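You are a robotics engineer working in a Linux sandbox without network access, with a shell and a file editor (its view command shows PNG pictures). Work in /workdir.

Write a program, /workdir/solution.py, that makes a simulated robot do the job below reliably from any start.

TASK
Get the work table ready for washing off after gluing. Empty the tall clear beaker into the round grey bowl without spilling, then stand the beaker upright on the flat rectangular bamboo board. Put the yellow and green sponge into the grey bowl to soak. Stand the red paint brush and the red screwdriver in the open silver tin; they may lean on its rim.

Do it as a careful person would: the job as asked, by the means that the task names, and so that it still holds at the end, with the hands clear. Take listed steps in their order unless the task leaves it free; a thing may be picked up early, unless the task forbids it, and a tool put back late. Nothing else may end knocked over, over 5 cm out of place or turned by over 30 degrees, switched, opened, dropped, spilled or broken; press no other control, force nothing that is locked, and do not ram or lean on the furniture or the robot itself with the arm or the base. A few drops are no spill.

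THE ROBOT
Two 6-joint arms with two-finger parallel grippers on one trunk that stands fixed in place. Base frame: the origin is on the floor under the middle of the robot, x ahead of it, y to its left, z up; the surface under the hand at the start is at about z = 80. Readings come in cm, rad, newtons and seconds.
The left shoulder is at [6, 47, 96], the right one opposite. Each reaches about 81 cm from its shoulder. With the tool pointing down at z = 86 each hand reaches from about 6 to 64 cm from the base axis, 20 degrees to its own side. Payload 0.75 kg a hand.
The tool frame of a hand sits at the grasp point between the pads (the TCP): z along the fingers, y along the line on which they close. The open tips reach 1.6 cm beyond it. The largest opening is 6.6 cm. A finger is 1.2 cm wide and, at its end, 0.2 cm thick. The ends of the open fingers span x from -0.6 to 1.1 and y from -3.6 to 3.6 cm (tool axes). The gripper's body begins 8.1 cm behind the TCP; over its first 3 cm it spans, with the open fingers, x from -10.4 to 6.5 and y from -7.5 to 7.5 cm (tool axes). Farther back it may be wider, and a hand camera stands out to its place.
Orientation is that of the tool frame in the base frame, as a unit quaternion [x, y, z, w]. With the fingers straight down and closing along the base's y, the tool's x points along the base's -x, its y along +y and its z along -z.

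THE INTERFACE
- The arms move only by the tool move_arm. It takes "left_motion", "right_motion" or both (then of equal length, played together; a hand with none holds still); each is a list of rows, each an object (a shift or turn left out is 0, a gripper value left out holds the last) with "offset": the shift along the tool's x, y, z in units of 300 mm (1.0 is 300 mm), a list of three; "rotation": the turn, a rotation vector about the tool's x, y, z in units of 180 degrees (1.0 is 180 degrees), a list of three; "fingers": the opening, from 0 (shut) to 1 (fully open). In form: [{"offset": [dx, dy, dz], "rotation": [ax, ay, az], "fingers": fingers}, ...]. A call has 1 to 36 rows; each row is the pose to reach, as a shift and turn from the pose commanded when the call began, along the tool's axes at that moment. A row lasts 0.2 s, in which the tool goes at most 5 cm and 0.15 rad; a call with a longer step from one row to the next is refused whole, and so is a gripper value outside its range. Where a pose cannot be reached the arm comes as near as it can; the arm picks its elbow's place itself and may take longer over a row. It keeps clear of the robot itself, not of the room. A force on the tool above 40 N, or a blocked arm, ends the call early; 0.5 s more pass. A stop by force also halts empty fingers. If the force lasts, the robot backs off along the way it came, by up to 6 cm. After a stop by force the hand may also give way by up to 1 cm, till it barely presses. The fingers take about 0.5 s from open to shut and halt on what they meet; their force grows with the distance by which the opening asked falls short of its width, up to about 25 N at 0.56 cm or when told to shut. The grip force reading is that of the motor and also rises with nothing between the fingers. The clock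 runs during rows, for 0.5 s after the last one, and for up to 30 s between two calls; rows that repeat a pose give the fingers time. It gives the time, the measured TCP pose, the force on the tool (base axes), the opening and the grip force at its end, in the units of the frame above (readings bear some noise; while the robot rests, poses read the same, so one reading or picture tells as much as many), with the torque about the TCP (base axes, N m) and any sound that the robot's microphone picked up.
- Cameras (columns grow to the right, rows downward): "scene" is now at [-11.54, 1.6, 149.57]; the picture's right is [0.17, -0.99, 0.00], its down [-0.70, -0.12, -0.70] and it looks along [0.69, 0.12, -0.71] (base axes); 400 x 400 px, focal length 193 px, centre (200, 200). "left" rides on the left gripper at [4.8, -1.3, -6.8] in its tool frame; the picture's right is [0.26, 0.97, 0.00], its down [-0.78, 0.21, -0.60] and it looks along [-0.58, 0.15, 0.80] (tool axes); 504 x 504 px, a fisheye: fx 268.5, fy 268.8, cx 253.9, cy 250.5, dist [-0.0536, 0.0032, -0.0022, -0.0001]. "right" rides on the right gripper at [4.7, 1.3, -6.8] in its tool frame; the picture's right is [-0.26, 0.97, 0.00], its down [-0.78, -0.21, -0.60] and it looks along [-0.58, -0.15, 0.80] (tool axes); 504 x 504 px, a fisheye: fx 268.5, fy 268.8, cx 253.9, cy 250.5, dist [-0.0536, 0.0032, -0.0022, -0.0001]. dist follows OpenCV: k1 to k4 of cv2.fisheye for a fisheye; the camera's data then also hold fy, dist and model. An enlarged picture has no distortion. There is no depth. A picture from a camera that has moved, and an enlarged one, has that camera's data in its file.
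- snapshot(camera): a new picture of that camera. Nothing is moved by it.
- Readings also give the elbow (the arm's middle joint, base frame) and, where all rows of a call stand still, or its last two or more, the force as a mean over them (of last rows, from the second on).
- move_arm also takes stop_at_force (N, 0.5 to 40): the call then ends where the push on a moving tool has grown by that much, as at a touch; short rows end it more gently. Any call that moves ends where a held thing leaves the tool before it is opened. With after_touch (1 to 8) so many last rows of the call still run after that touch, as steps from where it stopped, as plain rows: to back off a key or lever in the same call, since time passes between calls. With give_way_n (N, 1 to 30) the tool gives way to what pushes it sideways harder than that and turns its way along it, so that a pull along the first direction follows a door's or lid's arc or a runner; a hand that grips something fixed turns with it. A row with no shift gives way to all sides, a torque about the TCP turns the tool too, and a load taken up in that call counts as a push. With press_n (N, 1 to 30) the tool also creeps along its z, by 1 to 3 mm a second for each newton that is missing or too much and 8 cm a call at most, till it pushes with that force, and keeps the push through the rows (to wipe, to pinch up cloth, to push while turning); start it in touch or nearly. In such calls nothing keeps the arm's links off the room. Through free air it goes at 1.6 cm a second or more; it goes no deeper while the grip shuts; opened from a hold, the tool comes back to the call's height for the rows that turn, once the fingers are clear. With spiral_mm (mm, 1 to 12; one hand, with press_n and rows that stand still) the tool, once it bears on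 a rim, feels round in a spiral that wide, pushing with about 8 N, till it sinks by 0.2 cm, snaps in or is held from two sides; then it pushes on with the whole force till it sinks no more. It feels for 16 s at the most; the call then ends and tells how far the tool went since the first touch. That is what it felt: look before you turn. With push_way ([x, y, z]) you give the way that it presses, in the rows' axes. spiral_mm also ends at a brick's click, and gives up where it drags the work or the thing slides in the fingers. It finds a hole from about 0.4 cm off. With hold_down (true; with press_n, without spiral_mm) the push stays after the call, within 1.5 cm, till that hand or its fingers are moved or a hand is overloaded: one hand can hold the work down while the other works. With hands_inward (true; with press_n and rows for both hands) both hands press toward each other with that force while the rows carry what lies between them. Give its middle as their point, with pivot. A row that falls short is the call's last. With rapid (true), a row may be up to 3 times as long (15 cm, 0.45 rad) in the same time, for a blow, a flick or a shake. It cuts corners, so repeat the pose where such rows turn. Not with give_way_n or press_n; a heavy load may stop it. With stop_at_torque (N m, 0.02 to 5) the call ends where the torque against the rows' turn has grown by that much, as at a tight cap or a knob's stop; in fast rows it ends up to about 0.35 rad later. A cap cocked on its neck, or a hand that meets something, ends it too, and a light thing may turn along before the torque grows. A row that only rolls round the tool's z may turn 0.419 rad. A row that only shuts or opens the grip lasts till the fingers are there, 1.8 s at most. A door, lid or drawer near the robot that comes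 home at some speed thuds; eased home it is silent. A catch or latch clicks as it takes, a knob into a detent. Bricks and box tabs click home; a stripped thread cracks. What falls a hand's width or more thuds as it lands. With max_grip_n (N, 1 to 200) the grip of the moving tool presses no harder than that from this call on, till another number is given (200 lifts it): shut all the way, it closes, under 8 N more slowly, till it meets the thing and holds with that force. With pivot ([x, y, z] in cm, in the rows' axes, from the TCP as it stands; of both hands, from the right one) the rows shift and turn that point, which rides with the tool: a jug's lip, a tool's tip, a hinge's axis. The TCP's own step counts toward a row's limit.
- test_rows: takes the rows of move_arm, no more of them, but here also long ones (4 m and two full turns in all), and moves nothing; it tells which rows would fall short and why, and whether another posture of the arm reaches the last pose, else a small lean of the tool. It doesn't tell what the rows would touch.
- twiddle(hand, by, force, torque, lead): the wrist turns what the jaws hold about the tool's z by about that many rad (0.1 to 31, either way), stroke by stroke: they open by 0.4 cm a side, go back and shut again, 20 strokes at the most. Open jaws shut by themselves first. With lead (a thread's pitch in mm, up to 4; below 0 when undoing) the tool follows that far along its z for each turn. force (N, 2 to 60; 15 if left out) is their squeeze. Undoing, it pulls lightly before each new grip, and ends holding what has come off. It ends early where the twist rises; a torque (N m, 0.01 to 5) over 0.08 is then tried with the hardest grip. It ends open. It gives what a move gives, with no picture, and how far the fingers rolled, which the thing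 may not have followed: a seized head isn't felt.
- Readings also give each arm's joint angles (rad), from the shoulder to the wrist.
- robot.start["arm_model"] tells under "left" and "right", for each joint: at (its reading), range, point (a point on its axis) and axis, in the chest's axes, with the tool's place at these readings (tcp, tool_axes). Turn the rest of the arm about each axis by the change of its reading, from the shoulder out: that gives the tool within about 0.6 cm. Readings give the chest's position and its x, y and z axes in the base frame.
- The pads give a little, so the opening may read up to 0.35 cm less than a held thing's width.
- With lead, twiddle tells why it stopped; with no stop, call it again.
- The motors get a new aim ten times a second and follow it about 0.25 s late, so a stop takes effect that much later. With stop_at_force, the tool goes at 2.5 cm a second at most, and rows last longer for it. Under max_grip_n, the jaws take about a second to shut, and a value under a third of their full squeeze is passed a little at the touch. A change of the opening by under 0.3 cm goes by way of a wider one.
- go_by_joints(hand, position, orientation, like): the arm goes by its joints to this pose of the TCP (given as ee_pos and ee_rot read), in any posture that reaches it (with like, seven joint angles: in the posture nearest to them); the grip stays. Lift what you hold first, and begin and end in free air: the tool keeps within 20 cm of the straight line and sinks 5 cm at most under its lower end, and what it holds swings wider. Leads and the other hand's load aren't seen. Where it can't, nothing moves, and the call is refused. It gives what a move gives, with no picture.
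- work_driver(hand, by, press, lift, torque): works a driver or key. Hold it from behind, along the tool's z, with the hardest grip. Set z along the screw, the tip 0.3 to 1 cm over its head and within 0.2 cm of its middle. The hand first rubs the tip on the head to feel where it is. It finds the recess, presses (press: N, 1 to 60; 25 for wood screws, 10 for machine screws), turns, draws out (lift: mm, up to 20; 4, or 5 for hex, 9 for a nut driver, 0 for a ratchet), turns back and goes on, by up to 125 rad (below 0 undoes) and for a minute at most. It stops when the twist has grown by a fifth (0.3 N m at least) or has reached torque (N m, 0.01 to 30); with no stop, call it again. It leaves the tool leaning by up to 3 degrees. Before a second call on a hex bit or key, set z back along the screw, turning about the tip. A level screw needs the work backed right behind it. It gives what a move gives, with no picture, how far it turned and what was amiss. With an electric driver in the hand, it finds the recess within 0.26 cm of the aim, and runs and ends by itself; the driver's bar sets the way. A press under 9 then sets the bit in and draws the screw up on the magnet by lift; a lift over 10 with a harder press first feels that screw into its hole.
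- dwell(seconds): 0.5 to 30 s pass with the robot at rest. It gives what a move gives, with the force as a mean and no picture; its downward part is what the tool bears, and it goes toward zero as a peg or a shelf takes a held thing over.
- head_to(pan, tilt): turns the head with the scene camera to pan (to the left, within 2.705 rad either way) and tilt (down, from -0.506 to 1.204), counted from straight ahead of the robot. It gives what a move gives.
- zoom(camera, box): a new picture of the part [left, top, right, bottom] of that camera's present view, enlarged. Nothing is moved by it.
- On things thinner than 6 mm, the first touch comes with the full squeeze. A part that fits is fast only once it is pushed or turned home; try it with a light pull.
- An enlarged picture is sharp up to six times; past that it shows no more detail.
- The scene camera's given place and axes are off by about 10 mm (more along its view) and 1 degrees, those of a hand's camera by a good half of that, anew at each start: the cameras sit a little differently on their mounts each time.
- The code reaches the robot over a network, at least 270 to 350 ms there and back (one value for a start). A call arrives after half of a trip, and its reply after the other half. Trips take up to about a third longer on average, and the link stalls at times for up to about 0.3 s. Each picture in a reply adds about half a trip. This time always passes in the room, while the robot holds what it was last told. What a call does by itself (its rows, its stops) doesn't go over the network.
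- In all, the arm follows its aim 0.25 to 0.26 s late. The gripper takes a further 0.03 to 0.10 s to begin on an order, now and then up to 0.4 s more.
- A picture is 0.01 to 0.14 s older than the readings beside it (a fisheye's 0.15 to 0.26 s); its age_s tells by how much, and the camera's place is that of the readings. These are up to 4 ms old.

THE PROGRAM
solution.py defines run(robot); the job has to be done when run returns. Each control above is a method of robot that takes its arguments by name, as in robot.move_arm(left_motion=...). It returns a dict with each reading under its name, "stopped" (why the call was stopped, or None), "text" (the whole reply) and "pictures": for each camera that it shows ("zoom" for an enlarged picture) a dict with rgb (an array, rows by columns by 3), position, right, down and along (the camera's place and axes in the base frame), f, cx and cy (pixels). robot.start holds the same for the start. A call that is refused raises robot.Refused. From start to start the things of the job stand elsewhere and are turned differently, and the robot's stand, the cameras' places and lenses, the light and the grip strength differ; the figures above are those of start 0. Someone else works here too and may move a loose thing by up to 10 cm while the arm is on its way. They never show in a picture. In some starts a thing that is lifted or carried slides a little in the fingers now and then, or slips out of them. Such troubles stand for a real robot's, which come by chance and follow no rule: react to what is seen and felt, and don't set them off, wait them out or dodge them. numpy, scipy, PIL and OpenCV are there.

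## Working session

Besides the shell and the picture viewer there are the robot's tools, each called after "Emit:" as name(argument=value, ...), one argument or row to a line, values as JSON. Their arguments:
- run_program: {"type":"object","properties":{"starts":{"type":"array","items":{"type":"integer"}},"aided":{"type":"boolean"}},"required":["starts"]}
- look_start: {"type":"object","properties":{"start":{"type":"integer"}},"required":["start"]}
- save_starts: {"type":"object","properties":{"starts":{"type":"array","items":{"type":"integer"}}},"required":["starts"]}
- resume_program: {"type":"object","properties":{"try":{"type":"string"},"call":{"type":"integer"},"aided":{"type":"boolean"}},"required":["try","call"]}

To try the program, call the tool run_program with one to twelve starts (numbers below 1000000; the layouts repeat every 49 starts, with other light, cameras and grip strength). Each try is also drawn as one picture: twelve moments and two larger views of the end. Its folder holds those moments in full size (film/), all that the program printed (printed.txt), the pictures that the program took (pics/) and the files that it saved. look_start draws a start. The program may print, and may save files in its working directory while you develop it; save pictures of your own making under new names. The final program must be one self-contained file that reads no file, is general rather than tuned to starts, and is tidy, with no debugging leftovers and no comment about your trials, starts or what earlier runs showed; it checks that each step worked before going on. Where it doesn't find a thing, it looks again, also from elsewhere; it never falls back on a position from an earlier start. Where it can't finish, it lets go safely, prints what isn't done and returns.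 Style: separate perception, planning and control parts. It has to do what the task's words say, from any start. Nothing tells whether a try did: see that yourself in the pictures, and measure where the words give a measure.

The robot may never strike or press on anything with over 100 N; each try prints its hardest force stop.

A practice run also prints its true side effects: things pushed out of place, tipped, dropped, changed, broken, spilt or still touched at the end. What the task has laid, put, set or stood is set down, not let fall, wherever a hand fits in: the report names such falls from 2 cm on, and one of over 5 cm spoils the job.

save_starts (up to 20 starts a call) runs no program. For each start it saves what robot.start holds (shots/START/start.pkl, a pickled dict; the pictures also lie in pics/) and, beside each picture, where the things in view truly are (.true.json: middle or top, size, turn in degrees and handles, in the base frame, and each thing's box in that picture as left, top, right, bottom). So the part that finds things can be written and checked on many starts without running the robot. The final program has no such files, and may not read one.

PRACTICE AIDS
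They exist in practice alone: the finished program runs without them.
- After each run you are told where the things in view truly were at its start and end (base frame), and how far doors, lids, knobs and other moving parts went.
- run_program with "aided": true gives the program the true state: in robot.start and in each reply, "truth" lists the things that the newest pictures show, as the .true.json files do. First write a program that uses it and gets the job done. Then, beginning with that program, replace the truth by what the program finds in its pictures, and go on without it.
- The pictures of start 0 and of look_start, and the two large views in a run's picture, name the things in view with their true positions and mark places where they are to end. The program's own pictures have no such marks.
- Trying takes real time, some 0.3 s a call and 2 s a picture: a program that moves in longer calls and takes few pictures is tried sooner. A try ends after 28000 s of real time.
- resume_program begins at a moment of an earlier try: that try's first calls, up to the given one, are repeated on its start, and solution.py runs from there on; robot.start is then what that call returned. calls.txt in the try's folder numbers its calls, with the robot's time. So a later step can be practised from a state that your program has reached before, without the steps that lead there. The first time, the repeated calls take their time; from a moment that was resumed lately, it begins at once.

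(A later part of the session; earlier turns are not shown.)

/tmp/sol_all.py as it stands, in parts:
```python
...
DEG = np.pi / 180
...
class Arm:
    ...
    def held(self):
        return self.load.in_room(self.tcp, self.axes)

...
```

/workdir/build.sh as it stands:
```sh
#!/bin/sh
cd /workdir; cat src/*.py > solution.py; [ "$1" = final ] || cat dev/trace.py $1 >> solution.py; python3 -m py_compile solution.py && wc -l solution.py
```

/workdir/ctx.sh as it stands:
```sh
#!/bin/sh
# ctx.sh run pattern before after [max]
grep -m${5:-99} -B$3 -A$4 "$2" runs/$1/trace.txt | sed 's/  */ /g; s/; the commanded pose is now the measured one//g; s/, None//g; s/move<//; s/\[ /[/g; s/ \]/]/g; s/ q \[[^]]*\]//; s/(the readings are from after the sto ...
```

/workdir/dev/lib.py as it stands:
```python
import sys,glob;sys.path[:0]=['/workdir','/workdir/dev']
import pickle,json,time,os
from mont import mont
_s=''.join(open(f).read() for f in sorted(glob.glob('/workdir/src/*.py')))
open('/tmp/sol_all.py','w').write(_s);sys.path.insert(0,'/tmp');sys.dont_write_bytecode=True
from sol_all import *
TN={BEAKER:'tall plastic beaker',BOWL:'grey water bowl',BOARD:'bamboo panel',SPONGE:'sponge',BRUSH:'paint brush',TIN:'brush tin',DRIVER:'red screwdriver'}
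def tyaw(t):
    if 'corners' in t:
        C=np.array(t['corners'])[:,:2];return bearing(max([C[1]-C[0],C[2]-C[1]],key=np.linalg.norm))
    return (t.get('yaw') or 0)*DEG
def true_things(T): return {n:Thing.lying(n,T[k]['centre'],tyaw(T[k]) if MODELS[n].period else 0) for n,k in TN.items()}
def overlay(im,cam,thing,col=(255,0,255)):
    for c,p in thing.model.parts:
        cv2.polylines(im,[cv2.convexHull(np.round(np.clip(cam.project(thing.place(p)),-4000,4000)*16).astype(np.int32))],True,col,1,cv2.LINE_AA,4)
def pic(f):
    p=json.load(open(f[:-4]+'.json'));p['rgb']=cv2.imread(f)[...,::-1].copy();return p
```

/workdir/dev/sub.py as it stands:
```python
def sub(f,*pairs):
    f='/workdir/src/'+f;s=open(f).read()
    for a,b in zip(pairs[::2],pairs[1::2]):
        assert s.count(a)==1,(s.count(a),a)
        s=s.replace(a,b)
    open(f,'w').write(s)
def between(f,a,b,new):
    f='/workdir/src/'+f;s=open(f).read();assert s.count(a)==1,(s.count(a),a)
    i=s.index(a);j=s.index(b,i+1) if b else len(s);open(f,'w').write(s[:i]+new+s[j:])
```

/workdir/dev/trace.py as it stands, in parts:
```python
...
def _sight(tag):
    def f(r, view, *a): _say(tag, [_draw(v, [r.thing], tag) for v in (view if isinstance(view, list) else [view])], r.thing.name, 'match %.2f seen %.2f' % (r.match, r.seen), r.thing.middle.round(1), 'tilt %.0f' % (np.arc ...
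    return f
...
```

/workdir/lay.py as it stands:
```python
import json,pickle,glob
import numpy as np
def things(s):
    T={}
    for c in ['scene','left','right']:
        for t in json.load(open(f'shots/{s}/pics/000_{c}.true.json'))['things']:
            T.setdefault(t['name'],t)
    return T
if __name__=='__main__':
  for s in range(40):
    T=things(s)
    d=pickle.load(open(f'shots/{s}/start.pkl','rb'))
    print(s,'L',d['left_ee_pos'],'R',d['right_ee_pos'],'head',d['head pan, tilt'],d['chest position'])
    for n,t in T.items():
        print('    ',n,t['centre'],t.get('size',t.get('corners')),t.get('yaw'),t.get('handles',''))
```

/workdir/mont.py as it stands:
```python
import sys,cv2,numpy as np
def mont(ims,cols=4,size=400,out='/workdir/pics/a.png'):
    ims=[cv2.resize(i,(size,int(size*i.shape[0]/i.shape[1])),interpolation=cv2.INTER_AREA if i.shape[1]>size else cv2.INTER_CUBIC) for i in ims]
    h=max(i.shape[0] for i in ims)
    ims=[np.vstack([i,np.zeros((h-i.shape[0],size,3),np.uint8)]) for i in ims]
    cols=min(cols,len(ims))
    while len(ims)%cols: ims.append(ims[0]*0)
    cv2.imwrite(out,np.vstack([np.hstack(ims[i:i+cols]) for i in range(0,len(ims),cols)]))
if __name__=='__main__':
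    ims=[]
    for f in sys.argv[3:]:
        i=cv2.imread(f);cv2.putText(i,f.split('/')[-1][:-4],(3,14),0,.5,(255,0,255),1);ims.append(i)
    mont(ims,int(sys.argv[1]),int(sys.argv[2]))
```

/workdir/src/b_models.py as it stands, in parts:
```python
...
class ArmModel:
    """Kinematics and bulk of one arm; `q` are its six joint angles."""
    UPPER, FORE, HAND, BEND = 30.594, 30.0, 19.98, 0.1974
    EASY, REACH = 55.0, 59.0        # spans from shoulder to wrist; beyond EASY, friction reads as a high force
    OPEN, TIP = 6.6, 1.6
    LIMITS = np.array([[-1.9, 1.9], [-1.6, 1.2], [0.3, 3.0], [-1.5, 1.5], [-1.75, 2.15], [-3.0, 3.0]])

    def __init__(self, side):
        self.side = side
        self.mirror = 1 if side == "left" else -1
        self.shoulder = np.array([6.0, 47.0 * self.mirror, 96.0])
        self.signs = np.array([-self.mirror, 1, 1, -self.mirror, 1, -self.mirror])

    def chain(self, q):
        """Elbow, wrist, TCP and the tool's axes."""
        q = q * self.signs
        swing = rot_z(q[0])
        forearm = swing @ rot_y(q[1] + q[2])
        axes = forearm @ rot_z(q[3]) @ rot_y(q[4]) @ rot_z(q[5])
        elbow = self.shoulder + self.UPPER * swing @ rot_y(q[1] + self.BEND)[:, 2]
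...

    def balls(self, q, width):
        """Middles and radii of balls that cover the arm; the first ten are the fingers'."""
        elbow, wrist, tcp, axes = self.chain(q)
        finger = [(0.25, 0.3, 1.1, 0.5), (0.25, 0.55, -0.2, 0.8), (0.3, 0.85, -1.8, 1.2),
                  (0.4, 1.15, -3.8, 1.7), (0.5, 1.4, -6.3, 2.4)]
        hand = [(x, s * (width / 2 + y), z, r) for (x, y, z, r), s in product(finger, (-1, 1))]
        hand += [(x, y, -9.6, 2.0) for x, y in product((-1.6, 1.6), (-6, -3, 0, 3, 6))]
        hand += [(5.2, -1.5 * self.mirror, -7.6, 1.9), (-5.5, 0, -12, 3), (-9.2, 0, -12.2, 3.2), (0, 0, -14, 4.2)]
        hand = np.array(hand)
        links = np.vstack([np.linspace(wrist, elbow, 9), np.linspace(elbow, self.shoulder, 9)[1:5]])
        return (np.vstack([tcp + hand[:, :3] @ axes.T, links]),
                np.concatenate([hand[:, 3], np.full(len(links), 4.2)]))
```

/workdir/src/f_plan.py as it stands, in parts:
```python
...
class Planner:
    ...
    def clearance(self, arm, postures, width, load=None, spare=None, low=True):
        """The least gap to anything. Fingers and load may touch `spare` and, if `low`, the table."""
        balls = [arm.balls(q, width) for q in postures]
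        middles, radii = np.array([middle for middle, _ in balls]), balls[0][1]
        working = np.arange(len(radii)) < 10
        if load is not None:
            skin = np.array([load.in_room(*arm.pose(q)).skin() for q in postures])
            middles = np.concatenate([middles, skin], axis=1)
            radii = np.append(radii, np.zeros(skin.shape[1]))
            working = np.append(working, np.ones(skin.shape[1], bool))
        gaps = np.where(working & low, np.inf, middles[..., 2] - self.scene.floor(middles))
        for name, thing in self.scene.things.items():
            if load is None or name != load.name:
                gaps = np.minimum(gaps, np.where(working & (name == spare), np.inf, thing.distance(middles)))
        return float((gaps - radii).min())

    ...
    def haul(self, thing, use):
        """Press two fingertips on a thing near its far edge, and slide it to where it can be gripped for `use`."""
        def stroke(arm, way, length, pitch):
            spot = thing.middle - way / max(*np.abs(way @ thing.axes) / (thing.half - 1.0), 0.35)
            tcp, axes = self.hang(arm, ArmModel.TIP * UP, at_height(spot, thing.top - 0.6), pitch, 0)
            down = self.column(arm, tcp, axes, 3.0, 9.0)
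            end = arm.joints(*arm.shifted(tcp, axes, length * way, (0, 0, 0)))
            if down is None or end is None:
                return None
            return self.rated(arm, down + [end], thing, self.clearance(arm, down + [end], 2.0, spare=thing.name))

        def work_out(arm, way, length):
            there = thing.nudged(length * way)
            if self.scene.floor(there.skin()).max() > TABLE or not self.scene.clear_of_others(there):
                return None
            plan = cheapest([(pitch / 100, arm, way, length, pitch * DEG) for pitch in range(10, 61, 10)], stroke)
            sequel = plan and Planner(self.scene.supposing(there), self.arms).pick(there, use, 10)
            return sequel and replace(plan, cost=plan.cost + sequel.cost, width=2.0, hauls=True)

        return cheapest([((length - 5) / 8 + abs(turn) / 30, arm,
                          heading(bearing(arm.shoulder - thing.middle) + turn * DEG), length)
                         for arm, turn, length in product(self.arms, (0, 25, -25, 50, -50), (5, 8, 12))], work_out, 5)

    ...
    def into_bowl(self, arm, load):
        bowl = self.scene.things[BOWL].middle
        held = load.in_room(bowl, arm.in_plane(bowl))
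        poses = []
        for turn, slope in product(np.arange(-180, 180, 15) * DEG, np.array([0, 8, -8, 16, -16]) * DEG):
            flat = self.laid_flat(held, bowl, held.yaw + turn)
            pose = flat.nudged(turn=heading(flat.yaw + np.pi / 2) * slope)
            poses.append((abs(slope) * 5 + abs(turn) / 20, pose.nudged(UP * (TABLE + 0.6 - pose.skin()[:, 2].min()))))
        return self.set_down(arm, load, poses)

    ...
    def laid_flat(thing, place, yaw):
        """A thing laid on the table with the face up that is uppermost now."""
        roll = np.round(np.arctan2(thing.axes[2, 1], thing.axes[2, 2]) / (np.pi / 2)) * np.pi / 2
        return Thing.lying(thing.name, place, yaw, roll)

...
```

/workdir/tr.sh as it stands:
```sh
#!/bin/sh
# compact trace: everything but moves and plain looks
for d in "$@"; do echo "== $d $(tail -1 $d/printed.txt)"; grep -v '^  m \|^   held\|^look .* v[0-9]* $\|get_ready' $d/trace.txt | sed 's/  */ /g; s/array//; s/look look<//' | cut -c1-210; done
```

View /workdir/pics/a.png

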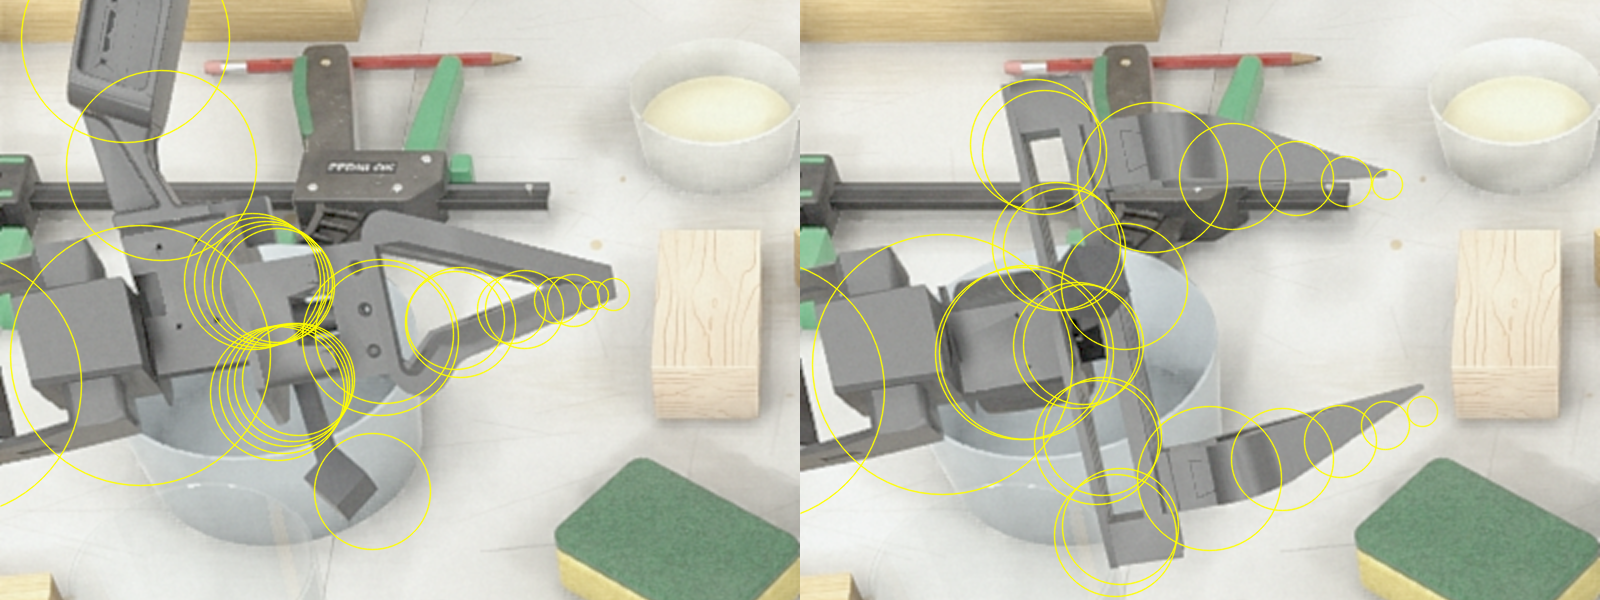

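```bash
cd /workdir/dev && python3 - <<'EOF'
from sub import *
between('b_models.py','    def balls(',None,'''    def balls(self, q, width):
        """Middles and radii of balls that cover the arm, those of the fingers first."""
        elbow, wrist, tcp, axes = self.chain(q)
        hand = np.vstack([self.FINGERS, self.BODY * [1, self.mirror, 1, 1]])
        hand[:len(self.FINGERS), 1] += np.sign(self.FINGERS[:, 1]) * width / 2
        links = np.vstack([np.linspace(wrist, elbow, 9), np.linspace(elbow, self.shoulder, 9)[1:5]])
        return (np.vstack([tcp + hand[:, :3] @ axes.T, links]),
                np.concatenate([hand[:, 3], np.full(len(links), 4.2)]))
''')
sub('b_models.py','''[-3.0, 3.0]])
''','''[-3.0, 3.0]])
    FINGERS = np.array([(i * x, j * y, z, radius) for i, j, (x, y, z, radius) in product((-1, 1), (-1, 1), [
        (0.2, 0.25, 1.1, 0.5), (0.45, 0.4, -0.2, 0.75), (0.9, 0.7, -1.8, 0.95), (1.25, 0.95, -3.5, 1.25),
        (1.6, 1.15, -5.3, 1.5), (0.9, 1.15, -7.2, 1.6)])])
    BODY = np.array([(x, y, -9.6, 2.0) for x, y in product((-1.6, 1.6), (-6, -3, 0, 3, 6))]
                    + [(5.2, -1.5, -7.6, 1.9), (-5.5, 0, -12, 3), (-9.2, 0, -12.2, 3.2), (0, 0, -14, 4.2)])
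''')
sub('f_plan.py','np.arange(len(radii)) < 10','np.arange(len(radii)) < len(ArmModel.FINGERS)',
'[((length - 5) / 8 + abs(turn) / 30, arm,','[((length - 5) / 12 + abs(turn) / 30, arm,','(5, 8, 12))], work_out, 5)','(5, 8, 12))], work_out)',
'''        for turn, slope in product(np.arange(-180, 180, 15) * DEG, np.array([0, 8, -8, 16, -16]) * DEG):
            flat = self.laid_flat(held, bowl, held.yaw + turn)
''','''        for turn, slope in product(np.arange(-180, 180, 15) * DEG, np.array([0, 8, -8, 16, -16]) * DEG):
            flat = self.laid_flat(held, bowl, held.yaw + turn)
''')
EOF
cd ..; nproc; (timeout 570 python3 dev/t5.py $(seq 0 12) > /tmp/a1 & timeout 570 python3 dev/t5.py $(seq 13 25) > /tmp/a2 & timeout 570 python3 dev/t5.py $(seq 26 36) > /tmp/a3 & timeout 570 python3 dev/t5.py $(seq 37 48) > /tmp/a4; wait); cat /tmp/a[1-4] | grep -v '^[0-9]* *| *| *| *$' | sed 's/ s5[0-9.]*//g; s/ s4[0-9.]*//g; s/  */ /g'
```

```text
2
2 | HAUL l(-30,0)6.0[-6.2 5. ] | | | 
3 | l(-12,0)2.4>0.7 3s | | 
4 | HAUL l(-40,0)6.6[-9.2 7.7] | | | 
7 | HAUL l(-20,0)4.3[-3.4 3.7] | | | 
9 | HAUL l(-30,0)5.3[-3.6 3.4] | | | 
10 | l(-12,0)2.4>0.7 2s | | 
11 | l(-30,0)4.9>1.7 13s | | 
12 | | r(-30,0)5.3>1.1 | 
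13 | l(-30,0)4.9>1.6 14s | l(0,0)2.0>1.8 | 
14 | HAUL l(-30,0)6.1[-5.9 5.4] | l(-6,0)2.0>1.3 14s | | 
15 | | l(-24,0)5.0>0.7 | r(0,0)3.1>1.7 2s
16 | HAUL l(-20,0)4.3[-3.5 3.6] | | | 
20 | HAUL l(-20,0)5.8[-3.5 3.5] | l(-6,0)2.1>1.3 12s | | 
21 | | r(-12,0)3.0>0.0 | 
22 | l(-12,0)2.1>0.7 2s | | 
23 | l(-30,0)4.9>1.7 12s | | 
24 | l(-12,0)2.9>0.7 3s | | 
26 | HAUL l(-20,0)4.3[-3.9 3.1] | | | 
28 | l(-18,0)3.7>1.4 13s | | 
31 | HAUL l(-30,0)5.7[-6.3 4.9] | | | 
33 | | r(-24,0)2.6>0.1 | 
34 | HAUL r(-40,0)18.8[-3.8 -3.3] | HAUL l(-60,0)12.0[-7.6 9.3] | l(-18,0)5.7>3.8 83s | | 
35 | l(-18,0)4.1>1.4 3s | | 
36 | | | r(0,0)4.0>3.0 2s
37 | HAUL l(-10,0)4.7[-10. 6.6] | | | r(-6,0)4.1>1.7 3s
38 | HAUL l(-50,0)6.2[-8.2 8.8] | | | 
39 | HAUL l(-50,0)7.0[-9.2 7.7] | | | r(-18,-6)4.7>0.0
40 | l(-12,0)2.6>0.7 2s | | 
43 | HAUL l(-20,0)4.3[-3.6 3.4] | | | 
44 | l(-30,0)4.7>1.7 16s | | 
45 | | r(-12,6)3.8>0.0 | 
46 | HAUL l(-50,0)8.0[-8.7 8.3] | l(-6,0)2.9>2.2 21s | r(0,0)2.8>0.0 s37.2 | 
48 | | r(-24,0)5.1>0.1 | 
```

```bash
cd /workdir && ./build.sh
```

```text
1760 solution.py
```

Emit:
run_program(
  starts=[198,211,232,233,235,241,242,244],
)

```text
start 198: the program ran to its end; ended at 336 s after 174 calls; force stops 1, the hardest at 40 N; side effects: none; picture: runs/023_start198/film.png
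truly, at the start (base frame, cm): tall plastic beaker middle [39.0, 8.4, 86.0], turned 87.0 degrees; grey water bowl middle [60.0, 25.0, 83.0], turned -90.0 degrees; bamboo panel middle [41.6, 30.0, 80.9], turned -87.0 degrees; sponge middle [54.6, 7.5, 81.6]; paint brush middle [50.1, -7.9, 80.6], turned -7.0 degrees; brush tin middle [58.2, -17.2, 84.2], turned 177.0 degrees; grey sander stand middle [76.7, 176.6, 37.5], turned -90.0 degrees; red screwdriver middle [40.0, -28.5, 81.1], turned -139.0 degrees
truly, at the end (base frame, cm): tall plastic beaker middle [41.5, 28.9, 87.9], turned -137.0 degrees; grey water bowl middle [60.0, 25.0, 83.0], turned -90.0 degrees; bamboo panel middle [41.6, 30.0, 80.9], turned -87.0 degrees; sponge middle [60.3, 25.4, 82.0]; paint brush middle [60.5, -15.0, 87.8], turned -130.0 degrees; brush tin middle [59.1, -16.8, 84.2], turned 178.0 degrees; red screwdriver middle [59.7, -17.8, 86.5], turned -159.0 degrees
truly, parts that move: long trigger clamp jaw slides from 0 (shut) to 610 (open) mm: 444.8 at the start, 444.8 to 444.8 on the way, 444.8 at the end; green trigger clamp jaw slides from 0 (shut) to 150 (open) mm: 120 at the start, 120 to 120 on the way, 120 at the end; green trigger clamp release button slides from 0 (shut) to 5 (open) mm: -0 at the start, -0 to -0 on the way, -0 at the end; green trigger clamp trigger turns from 0 (shut) to 22 (open) degrees: -0 at the start, -0 to -0 on the way, -0 at the end; front parallel clamp handle turns from -2880 (shut) to 2880 (open) degrees: 0 at the start, 0 to 0 on the way, 0 at the end
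The job is done.

start 211: the program ran to its end; ended at 313 s after 168 calls; force stops 0; side effects: none; picture: runs/023_start211/film.png
truly, at the start (base frame, cm): tall plastic beaker middle [44.5, 22.9, 86.0], turned -112.0 degrees; grey water bowl middle [60.0, 30.0, 83.0], turned -90.0 degrees; bamboo panel middle [55.5, 46.3, 80.9], turned -2.0 degrees; sponge middle [49.3, 10.8, 81.6]; paint brush middle [42.7, 0.3, 80.6], turned 163.0 degrees; brush tin middle [57.2, -8.1, 84.2], turned 3.0 degrees; red screwdriver middle [54.2, -20.5, 81.1], turned -45.0 degrees; long trigger clamp trigger middle [31.3, 78.7, 112.8], turned to -0.0 degrees (shut 0.0, open 22.0); front parallel clamp handle middle [36.3, 72.7, 84.4], turned to 0.0 degrees (shut -2880.0, open 2880.0); long trigger clamp jaw middle [31.3, 82.9, 107.8], slid to 44.48 (shut 0.0, open 61.0)
truly, at the end (base frame, cm): tall plastic beaker middle [55.1, 46.6, 87.9], turned -18.0 degrees; grey water bowl middle [60.0, 30.0, 83.0], turned -90.0 degrees; bamboo panel middle [55.5, 46.3, 80.9], turned -2.0 degrees; sponge middle [59.7, 29.0, 82.0]; paint brush middle [59.9, -9.8, 87.7], turned 148.0 degrees; brush tin middle [58.0, -8.7, 84.2], turned 6.0 degrees; grey sander stand middle [76.7, 181.6, 37.5], turned -90.0 degrees; red screwdriver middle [57.6, -7.6, 86.5], turned -153.0 degrees
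truly, parts that move: long trigger clamp trigger turns from 0 (shut) to 22 (open) degrees: -0 at the start, -0 to -0 on the way, -0 at the end; front parallel clamp handle turns from -2880 (shut) to 2880 (open) degrees: 0 at the start, 0 to 0 on the way, 0 at the end; long trigger clamp jaw slides from 0 (shut) to 610 (open) mm: 444.8 at the start, 444.8 to 444.8 on the way, 444.8 at the end; green trigger clamp jaw slides from 0 (shut) to 150 (open) mm: 120 at the start, 120 to 120 on the way, 120 at the end; green trigger clamp trigger turns from 0 (shut) to 22 (open) degrees: -0 at the start, -0 to -0 on the way, -0 at the end; green trigger clamp release button slides from 0 (shut) to 5 (open) mm: -0 at the start, -0 to -0 on the way, -0 at the end; front parallel clamp release button slides from 0 (shut) to 5 (open) mm: -0 at the start, -0 to -0 on the way, -0 at the end; drill switch turns from -12 (shut) to 12 (open) degrees: -12 at the start, -12 to -12 on the way, -12 at the end
The job is done.

start 232: the program crashed; ended at 232 s after 120 calls; force stops 0; side effects: none; picture: runs/023_start232/film.png
truly, at the start (base frame, cm): tall plastic beaker middle [35.6, 26.5, 86.0], turned -145.0 degrees; grey water bowl middle [55.0, 30.0, 83.0], turned -90.0 degrees; bamboo panel middle [37.4, 47.7, 80.9], turned 89.0 degrees; sponge middle [47.0, 9.2, 81.6]; paint brush middle [34.1, -0.5, 80.6], turned -85.0 degrees; brush tin middle [49.1, -7.8, 84.2], turned 116.0 degrees; grey sander stand middle [71.8, 181.6, 37.5], turned -90.0 degrees; red screwdriver middle [35.4, -16.4, 81.1], turned -143.0 degrees
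truly, at the end (base frame, cm): tall plastic beaker middle [37.7, 47.7, 87.9], turned -112.0 degrees; grey water bowl middle [55.0, 30.0, 83.0], turned -90.0 degrees; bamboo panel middle [37.4, 47.7, 80.9], turned 89.0 degrees; sponge middle [54.8, 29.5, 82.0]; paint brush middle [50.3, -9.5, 87.4], turned 124.0 degrees; brush tin middle [49.1, -7.8, 84.2], turned 116.0 degrees; red screwdriver middle [35.4, -16.4, 81.1], turned -143.0 degrees; sanding block middle [64.5, -10.0, 81.5], turned -114.0 degrees; short walnut brace middle [65.0, -22.0, 81.5], turned -74.0 degrees; bamboo glue block middle [66.0, 2.5, 81.6], turned -62.0 degrees; maple glue block middle [62.0, 10.0, 81.6], turned 0.0 degrees; blue shop rag middle [70.1, -39.4, 80.1], its own corners [[58.3, -30.7, 80.1], [60.9, -50.0, 80.1], [80.4, -47.5, 80.2], [77.9, -28.3, 80.2]], 100% lying open
truly, parts that move: long trigger clamp trigger turns from 0 (shut) to 22 (open) degrees: -0 at the start, -0 to -0 on the way, -0 at the end; green trigger clamp jaw slides from 0 (shut) to 150 (open) mm: 120 at the start, 120 to 120 on the way, 120 at the end; green trigger clamp trigger turns from 0 (shut) to 22 (open) degrees: -0 at the start, -0 to -0 on the way, -0 at the end; green trigger clamp release button slides from 0 (shut) to 5 (open) mm: -0 at the start, -0 to -0 on the way, -0 at the end; front parallel clamp handle turns from -2880 (shut) to 2880 (open) degrees: 0 at the start, 0 to 0 on the way, 0 at the end; front parallel clamp release button slides from 0 (shut) to 5 (open) mm: -0 at the start, -0 to -0 on the way, -0 at the end; long trigger clamp jaw slides from 0 (shut) to 610 (open) mm: 444.8 at the start, 444.8 to 444.8 on the way, 444.8 at the end; front parallel clamp jaw slides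 from 0 (shut) to 600 (open) mm: 444.9 at the start, 444.9 to 444.9 on the way, 444.9 at the end
Traceback (most recent call last):
  File "solution.py", line 1759, in run
    _run(_Spy(robot)); _say("cpu", round(_time.process_time()))
    ~~~~^^^^^^^^^^^^^
  File "solution.py", line 1690, in run
    Job(robot).run()
    ~~~~~~~~~~~~~~^^
  File "solution.py", line 1679, in run
    if self.attempt(steps[0][1]):
       ~~~~~~~~~~~~^^^^^^^^^^^^^
  File "solution.py", line 1658, in attempt
    action()
    ~~~~~~^^
  File "solution.py", line 1675, in <lambda>
    ("stand the screwdriver in the tin", lambda: self.put_away(DRIVER, self.stand_tool)),
                                                 ~~~~~~~~~~~~~^^^^^^^^^^^^^^^^^^^^^^^^^
  File "solution.py", line 1630, in put_away
    handle(name)
    ~~~~~~^^^^^^
  File "solution.py", line 1612, in stand_tool
    arm = self.take(name, self.planner.into_tin)
  File "solution.py", line 1479, in take
    plan = self.planner.fetch(self.scene.things[name], use)
  File "solution.py", line 995, in fetch
    return cheapest(ways, lambda way, purpose: way(thing, purpose), seconds=40)
  File "solution.py", line 886, in cheapest
    plan = work_out(*option[1:])
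  File "solution.py", line 995, in <lambda>
    return cheapest(ways, lambda way, purpose: way(thing, purpose), seconds=40)
                                               ~~~^^^^^^^^^^^^^^^^
  File "solution.py", line 1018, in pick
    return cheapest([(cost, arm, *grip) for (cost, *grip), arm in product(grips, self.arms)], work_out, enough)
  File "solution.py", line 886, in cheapest
    plan = work_out(*option[1:])
  File "solution.py", line 1010, in work_out
    sequels[key] = use(arm, load)
                   ~~~^^^^^^^^^^^
  File "solution.py", line 1136, in into_tin
    tin = self.scene.things[TIN].middle
          ~~~~~~~~~~~~~~~~~^^^^^
KeyError: 'tin'

start 233: the program ran to its end; ended at 322 s after 169 calls; force stops 0; side effects: none; picture: runs/023_start233/film.png
truly, at the start (base frame, cm): tall plastic beaker middle [40.6, 29.7, 86.0], turned 93.0 degrees; grey water bowl middle [55.0, 30.0, 83.0], turned -90.0 degrees; bamboo panel middle [47.2, 49.4, 80.9], turned -92.0 degrees; sponge middle [50.9, 17.4, 81.6]; paint brush middle [46.1, 4.7, 80.6], turned 2.0 degrees; brush tin middle [53.4, -11.3, 84.2], turned 14.0 degrees; grey sander stand middle [71.7, 181.6, 37.5], turned -90.0 degrees; red screwdriver middle [41.8, -11.1, 81.1], turned -127.0 degrees; green trigger clamp middle [68.5, 34.0, 81.7], turned -90.0 degrees; maple glue block middle [62.0, 10.0, 81.6], turned 0.0 degrees; green trigger clamp jaw middle [73.2, 29.3, 81.4], slid to 12.0 (shut 0.0, open 15.0)
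truly, at the end (base frame, cm): tall plastic beaker middle [47.3, 49.1, 87.9], turned 122.0 degrees; grey water bowl middle [55.2, 30.1, 83.0], turned -89.0 degrees; bamboo panel middle [47.2, 49.4, 80.9], turned -92.0 degrees; sponge middle [54.9, 30.3, 82.0]; paint brush middle [55.6, -13.8, 87.6], turned 135.0 degrees; brush tin middle [54.1, -12.2, 84.2], turned 21.0 degrees; red screwdriver middle [54.4, -11.0, 86.4], turned -171.0 degrees
truly, parts that move: green trigger clamp jaw slides from 0 (shut) to 150 (open) mm: 120 at the start, 120 to 120 on the way, 120 at the end; long trigger clamp trigger turns from 0 (shut) to 22 (open) degrees: -0 at the start, -0 to -0 on the way, -0 at the end; green trigger clamp trigger turns from 0 (shut) to 22 (open) degrees: -0 at the start, -0 to -0 on the way, -0 at the end; green trigger clamp release button slides from 0 (shut) to 5 (open) mm: -0 at the start, -0 to -0 on the way, -0 at the end; front parallel clamp handle turns from -2880 (shut) to 2880 (open) degrees: 0 at the start, 0 to 0 on the way, 0 at the end; front parallel clamp release button slides from 0 (shut) to 5 (open) mm: -0 at the start, -0 to -0 on the way, -0 at the end
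The job is done.

start 235: the program ran to its end; ended at 351 s after 177 calls; force stops 0; side effects: none; picture: runs/023_start235/film.png
truly, at the start (base frame, cm): tall plastic beaker middle [45.1, 11.5, 86.0], turned 109.0 degrees; grey water bowl middle [60.0, 25.0, 83.0], turned -90.0 degrees; bamboo panel middle [47.9, 42.0, 80.9], turned -3.0 degrees; sponge middle [56.0, 4.9, 81.6]; paint brush middle [44.0, -20.6, 80.6], turned 151.0 degrees; brush tin middle [46.4, -2.3, 84.2], turned -156.0 degrees; grey sander stand middle [76.7, 176.6, 37.5], turned -90.0 degrees; red screwdriver middle [56.3, -18.1, 81.1], turned -100.0 degrees
truly, at the end (base frame, cm): tall plastic beaker middle [48.2, 42.4, 87.9], turned 28.0 degrees; grey water bowl middle [60.0, 25.0, 83.0], turned -90.0 degrees; bamboo panel middle [47.9, 42.0, 80.9], turned -3.0 degrees; sponge middle [60.1, 24.9, 82.0]; paint brush middle [48.6, -0.3, 87.9], turned -136.0 degrees; brush tin middle [46.8, -1.9, 84.2], turned -154.0 degrees; grey sander stand middle [76.7, 176.6, 37.5], turned -90.0 degrees; red screwdriver middle [46.8, -2.1, 86.6], turned -137.0 degrees; front parallel clamp handle middle [36.3, 67.7, 84.4], turned to 0.0 degrees (shut -2880.0, open 2880.0)
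truly, parts that move: long trigger clamp trigger turns from 0 (shut) to 22 (open) degrees: -0 at the start, -0 to -0 on the way, -0 at the end; long trigger clamp jaw slides from 0 (shut) to 610 (open) mm: 444.8 at the start, 444.8 to 444.8 on the way, 444.8 at the end; front parallel clamp handle turns from -2880 (shut) to 2880 (open) degrees: 0 at the start, 0 to 0 on the way, 0 at the end; green trigger clamp jaw slides from 0 (shut) to 150 (open) mm: 120 at the start, 120 to 120 on the way, 120 at the end; green trigger clamp trigger turns from 0 (shut) to 22 (open) degrees: -0 at the start, -0 to -0 on the way, -0 at the end; green trigger clamp release button slides from 0 (shut) to 5 (open) mm: -0 at the start, -0 to -0 on the way, -0 at the end; front parallel clamp release button slides from 0 (shut) to 5 (open) mm: -0 at the start, -0 to -0 on the way, -0 at the end
The job is done.

start 241: the program ran to its end; ended at 333 s after 191 calls; force stops 0; side effects: none; picture: runs/023_start241/film.png
truly, at the start (base frame, cm): tall plastic beaker middle [34.4, 21.3, 86.0], turned -170.0 degrees; grey water bowl middle [55.0, 30.0, 83.0], turned -90.0 degrees; bamboo panel middle [39.5, 42.2, 80.9], turned 90.0 degrees; sponge middle [46.3, 15.0, 81.6]; paint brush middle [49.6, -13.1, 80.6], turned 173.0 degrees; brush tin middle [48.1, -5.0, 84.2], turned -89.0 degrees; red screwdriver middle [41.7, -25.0, 81.1], turned -175.0 degrees; maple glue block middle [62.0, 10.0, 81.6], turned 0.0 degrees
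truly, at the end (base frame, cm): tall plastic beaker middle [39.4, 41.2, 87.9], turned -120.0 degrees; grey water bowl middle [55.0, 30.0, 83.0], turned -90.0 degrees; bamboo panel middle [39.5, 42.2, 80.9], turned 90.0 degrees; sponge middle [54.7, 28.9, 82.0]; paint brush middle [50.9, -3.2, 87.9], turned -146.0 degrees; brush tin middle [48.9, -4.5, 84.2], turned -87.0 degrees; red screwdriver middle [49.0, -4.9, 86.5], turned -146.0 degrees
truly, parts that move: green trigger clamp jaw slides from 0 (shut) to 150 (open) mm: 120 at the start, 120 to 120 on the way, 120 at the end; green trigger clamp trigger turns from 0 (shut) to 22 (open) degrees: -0 at the start, -0 to -0 on the way, -0 at the end; green trigger clamp release button slides from 0 (shut) to 5 (open) mm: -0 at the start, -0 to -0 on the way, -0 at the end; front parallel clamp handle turns from -2880 (shut) to 2880 (open) degrees: 0 at the start, 0 to 0 on the way, 0 at the end; front parallel clamp release button slides from 0 (shut) to 5 (open) mm: -0 at the start, -0 to -0 on the way, -0 at the end
Trouble: the screwdriver is no longer between the fingers.
The job is done.

start 242: the program ran to its end; ended at 148 s after 174 calls; force stops 0; side effects: water jug tipped; spilled 114 ml or g; water jug was dropped, not set down; something was spilt; picture: runs/023_start242/film.png
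truly, at the start (base frame, cm): tall plastic beaker middle [44.9, 19.8, 86.0], turned -125.0 degrees; grey water bowl middle [60.0, 20.0, 83.0], turned -90.0 degrees; bamboo panel middle [58.2, 39.6, 80.9], turned 84.0 degrees; sponge middle [54.6, 0.9, 81.6]; paint brush middle [50.9, -21.5, 80.6], turned -4.0 degrees; brush tin middle [46.9, -12.2, 84.2], turned 9.0 degrees; grey sander stand middle [76.7, 171.6, 37.5], turned -90.0 degrees; red screwdriver middle [44.3, -39.4, 81.1], turned -100.0 degrees
truly, at the end (base frame, cm): tall plastic beaker middle [50.8, 10.7, 84.3], turned -85.0 degrees; grey water bowl middle [61.0, 20.9, 83.0], turned -91.0 degrees; bamboo panel middle [58.2, 39.6, 80.9], turned 84.0 degrees; sponge middle [54.6, 0.9, 81.6]; paint brush middle [50.9, -21.5, 80.6], turned -4.0 degrees; brush tin middle [46.9, -12.2, 84.2], turned 9.0 degrees; grey sander stand middle [76.7, 171.6, 37.5], turned -90.0 degrees; red screwdriver middle [44.3, -39.4, 81.1], turned -100.0 degrees; long trigger clamp jaw middle [31.3, 72.9, 107.8], slid to 44.48 (shut 0.0, open 61.0); front parallel clamp handle middle [36.3, 62.7, 84.4], turned to 0.0 degrees (shut -2880.0, open 2880.0); side parallel clamp release button middle [21.8, 71.5, 88.6], slid to -0.0 (shut 0.0, open 0.5); front parallel clamp release button middle [31.0, 67.4, 84.4], slid to -0.0 (shut 0.0, open 0.5); side parallel clamp jaw middle [27.0, 72.4, 88.6], slid to 62.63 (shut 0.0, open 66.0)
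truly, parts that move: long trigger clamp jaw slides from 0 (shut) to 610 (open) mm: 444.8 at the start, 444.8 to 444.8 on the way, 444.8 at the end; front parallel clamp handle turns from -2880 (shut) to 2880 (open) degrees: 0 at the start, 0 to 0 on the way, 0 at the end; front parallel clamp release button slides from 0 (shut) to 5 (open) mm: -0 at the start, -0 to -0 on the way, -0 at the end; side parallel clamp release button slides from 0 (shut) to 5 (open) mm: -0 at the start, -0 to -0 on the way, -0 at the end; side parallel clamp jaw slides from 0 (shut) to 660 (open) mm: 626.3 at the start, 626.3 to 626.3 on the way, 626.3 at the end; green trigger clamp jaw slides from 0 (shut) to 150 (open) mm: 120 at the start, 120 to 120 on the way, 120 at the end; green trigger clamp trigger turns from 0 (shut) to 22 (open) degrees: -0 at the start, -0 to -0 on the way, -0 at the end; green trigger clamp release button slides from 0 (shut) to 5 (open) mm: -0 at the start, -0 to -0 on the way, -0 at the end
Trouble: the beaker is no longer between the fingers.
Trouble: not found: the beaker.
Trouble: not found: the beaker.
Trouble: not found: the beaker.
Trouble: not found: the beaker.
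Not done: empty the beaker into the bowl; stand the beaker on the board; put the sponge into the bowl; stand the paint brush in the tin; stand the screwdriver in the tin; see that everything has stayed in place.

start 244: the program ran to its end; ended at 303 s after 168 calls; force stops 0; side effects: none; picture: runs/023_start244/film.png
truly, at the start (base frame, cm): tall plastic beaker middle [36.7, 14.7, 86.0], turned -37.0 degrees; grey water bowl middle [55.0, 25.0, 83.0], turned -90.0 degrees; bamboo panel middle [43.0, 42.2, 80.9], turned 11.0 degrees; sponge middle [49.2, 10.7, 81.6]; paint brush middle [43.3, -9.0, 80.6], turned -91.0 degrees; brush tin middle [51.6, -2.6, 84.2], turned 9.0 degrees; red screwdriver middle [43.3, -34.5, 81.1], turned -138.0 degrees
truly, at the end (base frame, cm): tall plastic beaker middle [43.5, 43.5, 87.9], turned -25.0 degrees; grey water bowl middle [55.0, 25.0, 83.0], turned -90.0 degrees; bamboo panel middle [43.0, 42.2, 80.9], turned 11.0 degrees; sponge middle [54.0, 25.6, 82.0]; paint brush middle [52.8, 0.3, 87.7], turned -107.0 degrees; brush tin middle [52.1, -1.9, 84.2], turned 10.0 degrees; red screwdriver middle [53.0, -3.0, 86.6], turned -143.0 degrees; front parallel clamp handle middle [31.3, 67.7, 84.4], turned to 0.0 degrees (shut -2880.0, open 2880.0)
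truly, parts that move: long trigger clamp jaw slides from 0 (shut) to 610 (open) mm: 444.8 at the start, 444.8 to 444.8 on the way, 444.8 at the end; front parallel clamp handle turns from -2880 (shut) to 2880 (open) degrees: 0 at the start, 0 to 0 on the way, 0 at the end; green trigger clamp jaw slides from 0 (shut) to 150 (open) mm: 120 at the start, 120 to 120 on the way, 120 at the end; green trigger clamp trigger turns from 0 (shut) to 22 (open) degrees: -0 at the start, -0 to -0 on the way, -0 at the end; green trigger clamp release button slides from 0 (shut) to 5 (open) mm: -0 at the start, -0 to -0 on the way, -0 at the end; front parallel clamp release button slides from 0 (shut) to 5 (open) mm: -0 at the start, -0 to -0 on the way, -0 at the end
The job is done.
```

```bash
cd /workdir; ./tr.sh runs/023_* | grep -v "PICK beaker\|paling\|^touch True\|^cpu\|^near\|^share\|PICK sponge\|HAUL\|survey<haul" | sed "s/\['v\([0-9]*\)'[^]]*\]/v\1/; s/'tip shift', //"
```

```text
== runs/023_start198 The job is done.
touch False 83.58 80.55
PICK paint brush right cost 0.8 lean [6. 0.]
held v28 paint brush match 0.76 seen 0.85 [ 59.7 -16.8 99.6] tilt 2 (([ 1.63, 0.5 , -0.51])) 
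touch False 94.36 80.53
tin v33 paint brush match 0.79 seen 0.54 [ 59.8 -16.3 87.2] tilt 32 
PICK screwdriver right cost 0.0 lean [-0. -0.]
held v39 screwdriver match 0.85 seen 0.70 [ 59. -17.2 98.2] tilt 1 (([ 1.22, 0.55, -0.41])) 
touch False 92.49 80.57
tin v44 screwdriver match 0.50 seen 0.46 [ 55.9 -17. 86.9] tilt 7 
tin v47 paint brush match 0.47 seen 0.47 [ 58.8 -14.7 88.1] tilt 17 
== runs/023_start211 The job is done.
touch False 83.02 80.59
PICK paint brush left cost 5.6 lean [-24. -0.]
held v23 paint brush match 0.76 seen 0.66 [57.8 -7.9 99.3] tilt 5 (([ 0.11, -0.18, -0.91])) 
touch False 94.46 80.6
tin v28 paint brush match 0.59 seen 0.64 [58.3 -9.2 86.9] tilt 35 
PICK screwdriver right cost 2.1 lean [ 0. -0.]
held v34 screwdriver match 0.85 seen 0.59 [57.3 -7.5 98.5] tilt 10 (([-0.01, -0.68, -0.09])) 
tin v39 screwdriver match 0.82 seen 0.46 [59.2 -7.3 86.8] tilt 11 
tin v42 paint brush match 0.56 seen 0.37 [58.7 -8.9 87. ] tilt 34 
== runs/023_start232 KeyError: 'tin'
touch False 83.2 80.78
PICK paint brush left cost 0.3 lean [-0. 0.]
held v23 paint brush match 0.77 seen 0.68 [ 50.2 -7.8 100.8] tilt 8 (([0.31, 0.11, 0.55])) 
touch False 93.31 80.65
tin v28 paint brush match 0.63 seen 0.57 [49.9 -9.1 86.9] tilt 35 
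PICK screwdriver right cost 1.4 lean [-0. 0.]
unmoved<pick_up v31 [('tin', None)]
== runs/023_start233 The job is done.
touch False 83.87 80.57
PICK paint brush left cost 1.1 lean [-0. -0.]
held v24 paint brush match 0.69 seen 0.58 [54.1 -9.5 99.4] tilt 9 (([ 1.09, 2.37, -0.81])) 
touch False 94.63 80.42
tin v29 paint brush match 0.55 seen 0.63 [ 54.9 -13.2 87.9] tilt 21 
PICK screwdriver right cost 5.1 lean [-6. -0.]
held v35 screwdriver match 0.66 seen 0.97 [51.9 -8.8 97.5] tilt 7 (([-0.6 , 1.58, -1.02])) 
tin v40 screwdriver match 0.81 seen 0.39 [ 55.5 -10.8 86.9] tilt 6 
tin v43 paint brush match 0.61 seen 0.36 [ 54.7 -12.7 87.3] tilt 31 
== runs/023_start235 The job is done.
touch False 83.44 80.44
PICK paint brush right cost 0.1 lean [-0. 0.]
held v29 paint brush match 0.70 seen 0.78 [ 46. -1.1 100.4] tilt 11 (([-0.52, -0.01, 0.29])) 
tin v34 paint brush match 0.78 seen 0.57 [47.8 -1.1 87.2] tilt 32 
PICK screwdriver right cost 4.6 lean [-18. -6.]
held v40 screwdriver match 0.79 seen 0.68 [45.5 -1.6 98.8] tilt 10 (([-0.45, -0. , 0.22])) 
touch False 91.95 80.79
tin v45 screwdriver match 0.73 seen 0.45 [48.6 -2.2 86.6] tilt 17 
tin v48 paint brush match 0.67 seen 0.35 [47.3 -0.3 87.6] tilt 27 
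== runs/023_start241 The job is done.
touch False 82.81 80.47
PICK paint brush right cost 3.7 lean [-12. 6.]
held v24 paint brush match 0.66 seen 0.74 [49. -4.8 99.6] tilt 8 (([ 0.29, -0.48, -0.37])) 
touch False 93.88 80.34
tin v29 paint brush match 0.77 seen 0.59 [49.9 -4.2 87.3] tilt 31 
PICK screwdriver right cost 0.0 lean [-0. 0.]
TROUBLE the screwdriver is no longer between the fingers
survey<recover v34 [('screwdriver', [42.7, -24.8, 81.1], 178)]
PICK screwdriver right cost 0.1 lean [-0. 0.]
held v42 screwdriver match 0.78 seen 0.89 [49.4 -3.9 97.8] tilt 5 (([ 1.51, 1.05, -0.7 ])) 
touch False 92.84 80.47
tin v47 screwdriver match 0.70 seen 0.40 [50.3 -5.2 86.7] tilt 17 
tin v50 paint brush match 0.65 seen 0.34 [49.4 -3. 87.8] tilt 23 
== runs/023_start242 Not done: empty the beaker into the bowl; stand the beaker on the board; put the sponge into the bowl; stand the paint brush in the tin; stand the screwdriver in the tin; see that everything has stayed in place.
TROUBLE the beaker is no longer between the fingers
survey<recover v08 [('bowl', [61.2, 20.9, 83.0], 0)]
TROUBLE not found: the beaker
TROUBLE not found: the beaker
TROUBLE not found: the beaker
TROUBLE not found: the beaker
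== runs/023_start244 The job is done.
touch False 82.85 80.48
PICK paint brush right cost 5.3 lean [ -0. -12.]
held v24 paint brush match 0.77 seen 0.81 [ 51.3 -1.9 100.2] tilt 10 (([-0.87, -0.05, -0.14])) 
tin v29 paint brush match 0.80 seen 0.49 [52. -0.8 87.2] tilt 32 
PICK screwdriver right cost 0.0 lean [-0. -0.]
held v35 screwdriver match 0.84 seen 0.69 [51. -1.5 98.5] tilt 6 (([-0.67, 1.03, -0.37])) 
touch False 92.39 80.49
tin v40 screwdriver match 0.59 seen 0.55 [53.6 -3.1 86.7] tilt 15 
tin v43 paint brush match 0.51 seen 0.42 [52. -0.5 87.5] tilt 27 
```

```bash
cd /workdir && W=210 ./ctx.sh 023_start242 "TROUBLE the beaker is no" 14 3; W=210 ./ctx.sh 023_start198 "STOP" 1 1; ls runs/023_start242/film; python3 mont.py 4 400 runs/023_start242/v0[4567]_look.jpg runs/023_start242/v09_look.jpg runs/023_start242/film/0[34]_*  runs/023_start232/v31_look.jpg
```

```text
look look<survey<get_ready v01 [('paint brush', [50.7, -21.5, 80.6], -4), ('beaker', [45.2, 19.9, 86.0], 0), ('screwdriver', [44.4, -39.4, 81.1], -99), ('board', [58.0, 39.5, 81.0], 84), ('tin', [46.8, -12.2, 8
PICK beaker left cost 0.6 lean [-0. -0.]
 m l 13.7 travel<pick_up [45.2 17.8 101.3] err [0.02 -0.19 -0.04] F [-15. 11. -5.] w 4.0 0.1 sp 55.1 
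look look<unmoved<pick_up v05 
 m l 16.3 pick_up<take [47.4 16.2 95.3] err [0.02 -0.3 0.26] F [-11. 8. -1.] w 4.0 0.2 sp 55.1 
look look<unmoved<pick_up v06 
 m l 19.6 shift<pick_up [47.4 16.2 90.3] err [-0.11 -0.2 -0.06] F [5. -3. 6.] w 4.0 0.2 sp 53.5 
look look<stayed<pick_up v07 
 m l 22.3 grip<pick_up<take [47.4 16.2 90.3] err [-0.16 -0.1 -0.22] F [-5. 4. 3.] w 0.33 32.9 sp 53.4 
 m l 23.6 grip<pick_up<take [47.4 16.2 90.3] err [-0.16 -0.1 -0.22] F [-4. 4. 5.] w 0.33 33.1 sp 53.4 
 m l 26.6 shift<pick_up [47.4 16.2 95.3] err [-0.15 -0.19 0.06] F [-1. 1. -11.] w 0.31 33.1 sp 55.1 
 m l 28.6 pick_up<take [45.2 17.8 101.3] err [-0.05 -0.21 0.09] F [1. -0. -10.] w 0.31 33.5 sp 55.1 
 m l 31.8 travel<bring [63.1 18.6 101.4] err [-7.23 -0.47 1.8] F [-16. 9. -10.] w 0.0 25.4 sp 55.0 STOP stopped in row 12 (left hand): the held thing left the tool; 
TROUBLE the beaker is no longer between the fingers
 m l 34.3 open<recover [55.9 18.1 103.1] err [-0.06 -0.06 0.09] F [6. -4. 1.] w 0.81 0.0 sp 55.1 
 m l 36.0 open<recover [55.9 18.1 103.1] err [-0.02 -0.07 0.11] F [10. -7. 3.] w 4.0 0.1 sp 55.1 
 m l 37.0 shift<recover [55.9 18.1 103.1] err [-0.03 -0.06 0.11] F [11. -6. 4.] w 4.0 0.0 sp 55.1 
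touch True 81.54 None
 m r 193.9 grip<pick_up<take [45. -7.2 81.2] err [-0.14 -0.2 0.35] F [-10. -12. -1.] w 2.78 0.0 sp 54.6 STOP stopped in row 1 (right hand): the force on the tool passed 
 m r 197.0 grip<pick_up<take [45. -7.2 81.2] err [0.1 0.14 0.41] F [-13. -15. 7.] w 2.14 32.2 sp 54.7 
00_0s.png
01_14s.png
02_32s.png
03_47s.png
04_57s.png
05_68s.png
06_83s.png
07_89s.png
08_103s.png
09_115s.png
10_129s.png
11_148s.png
```

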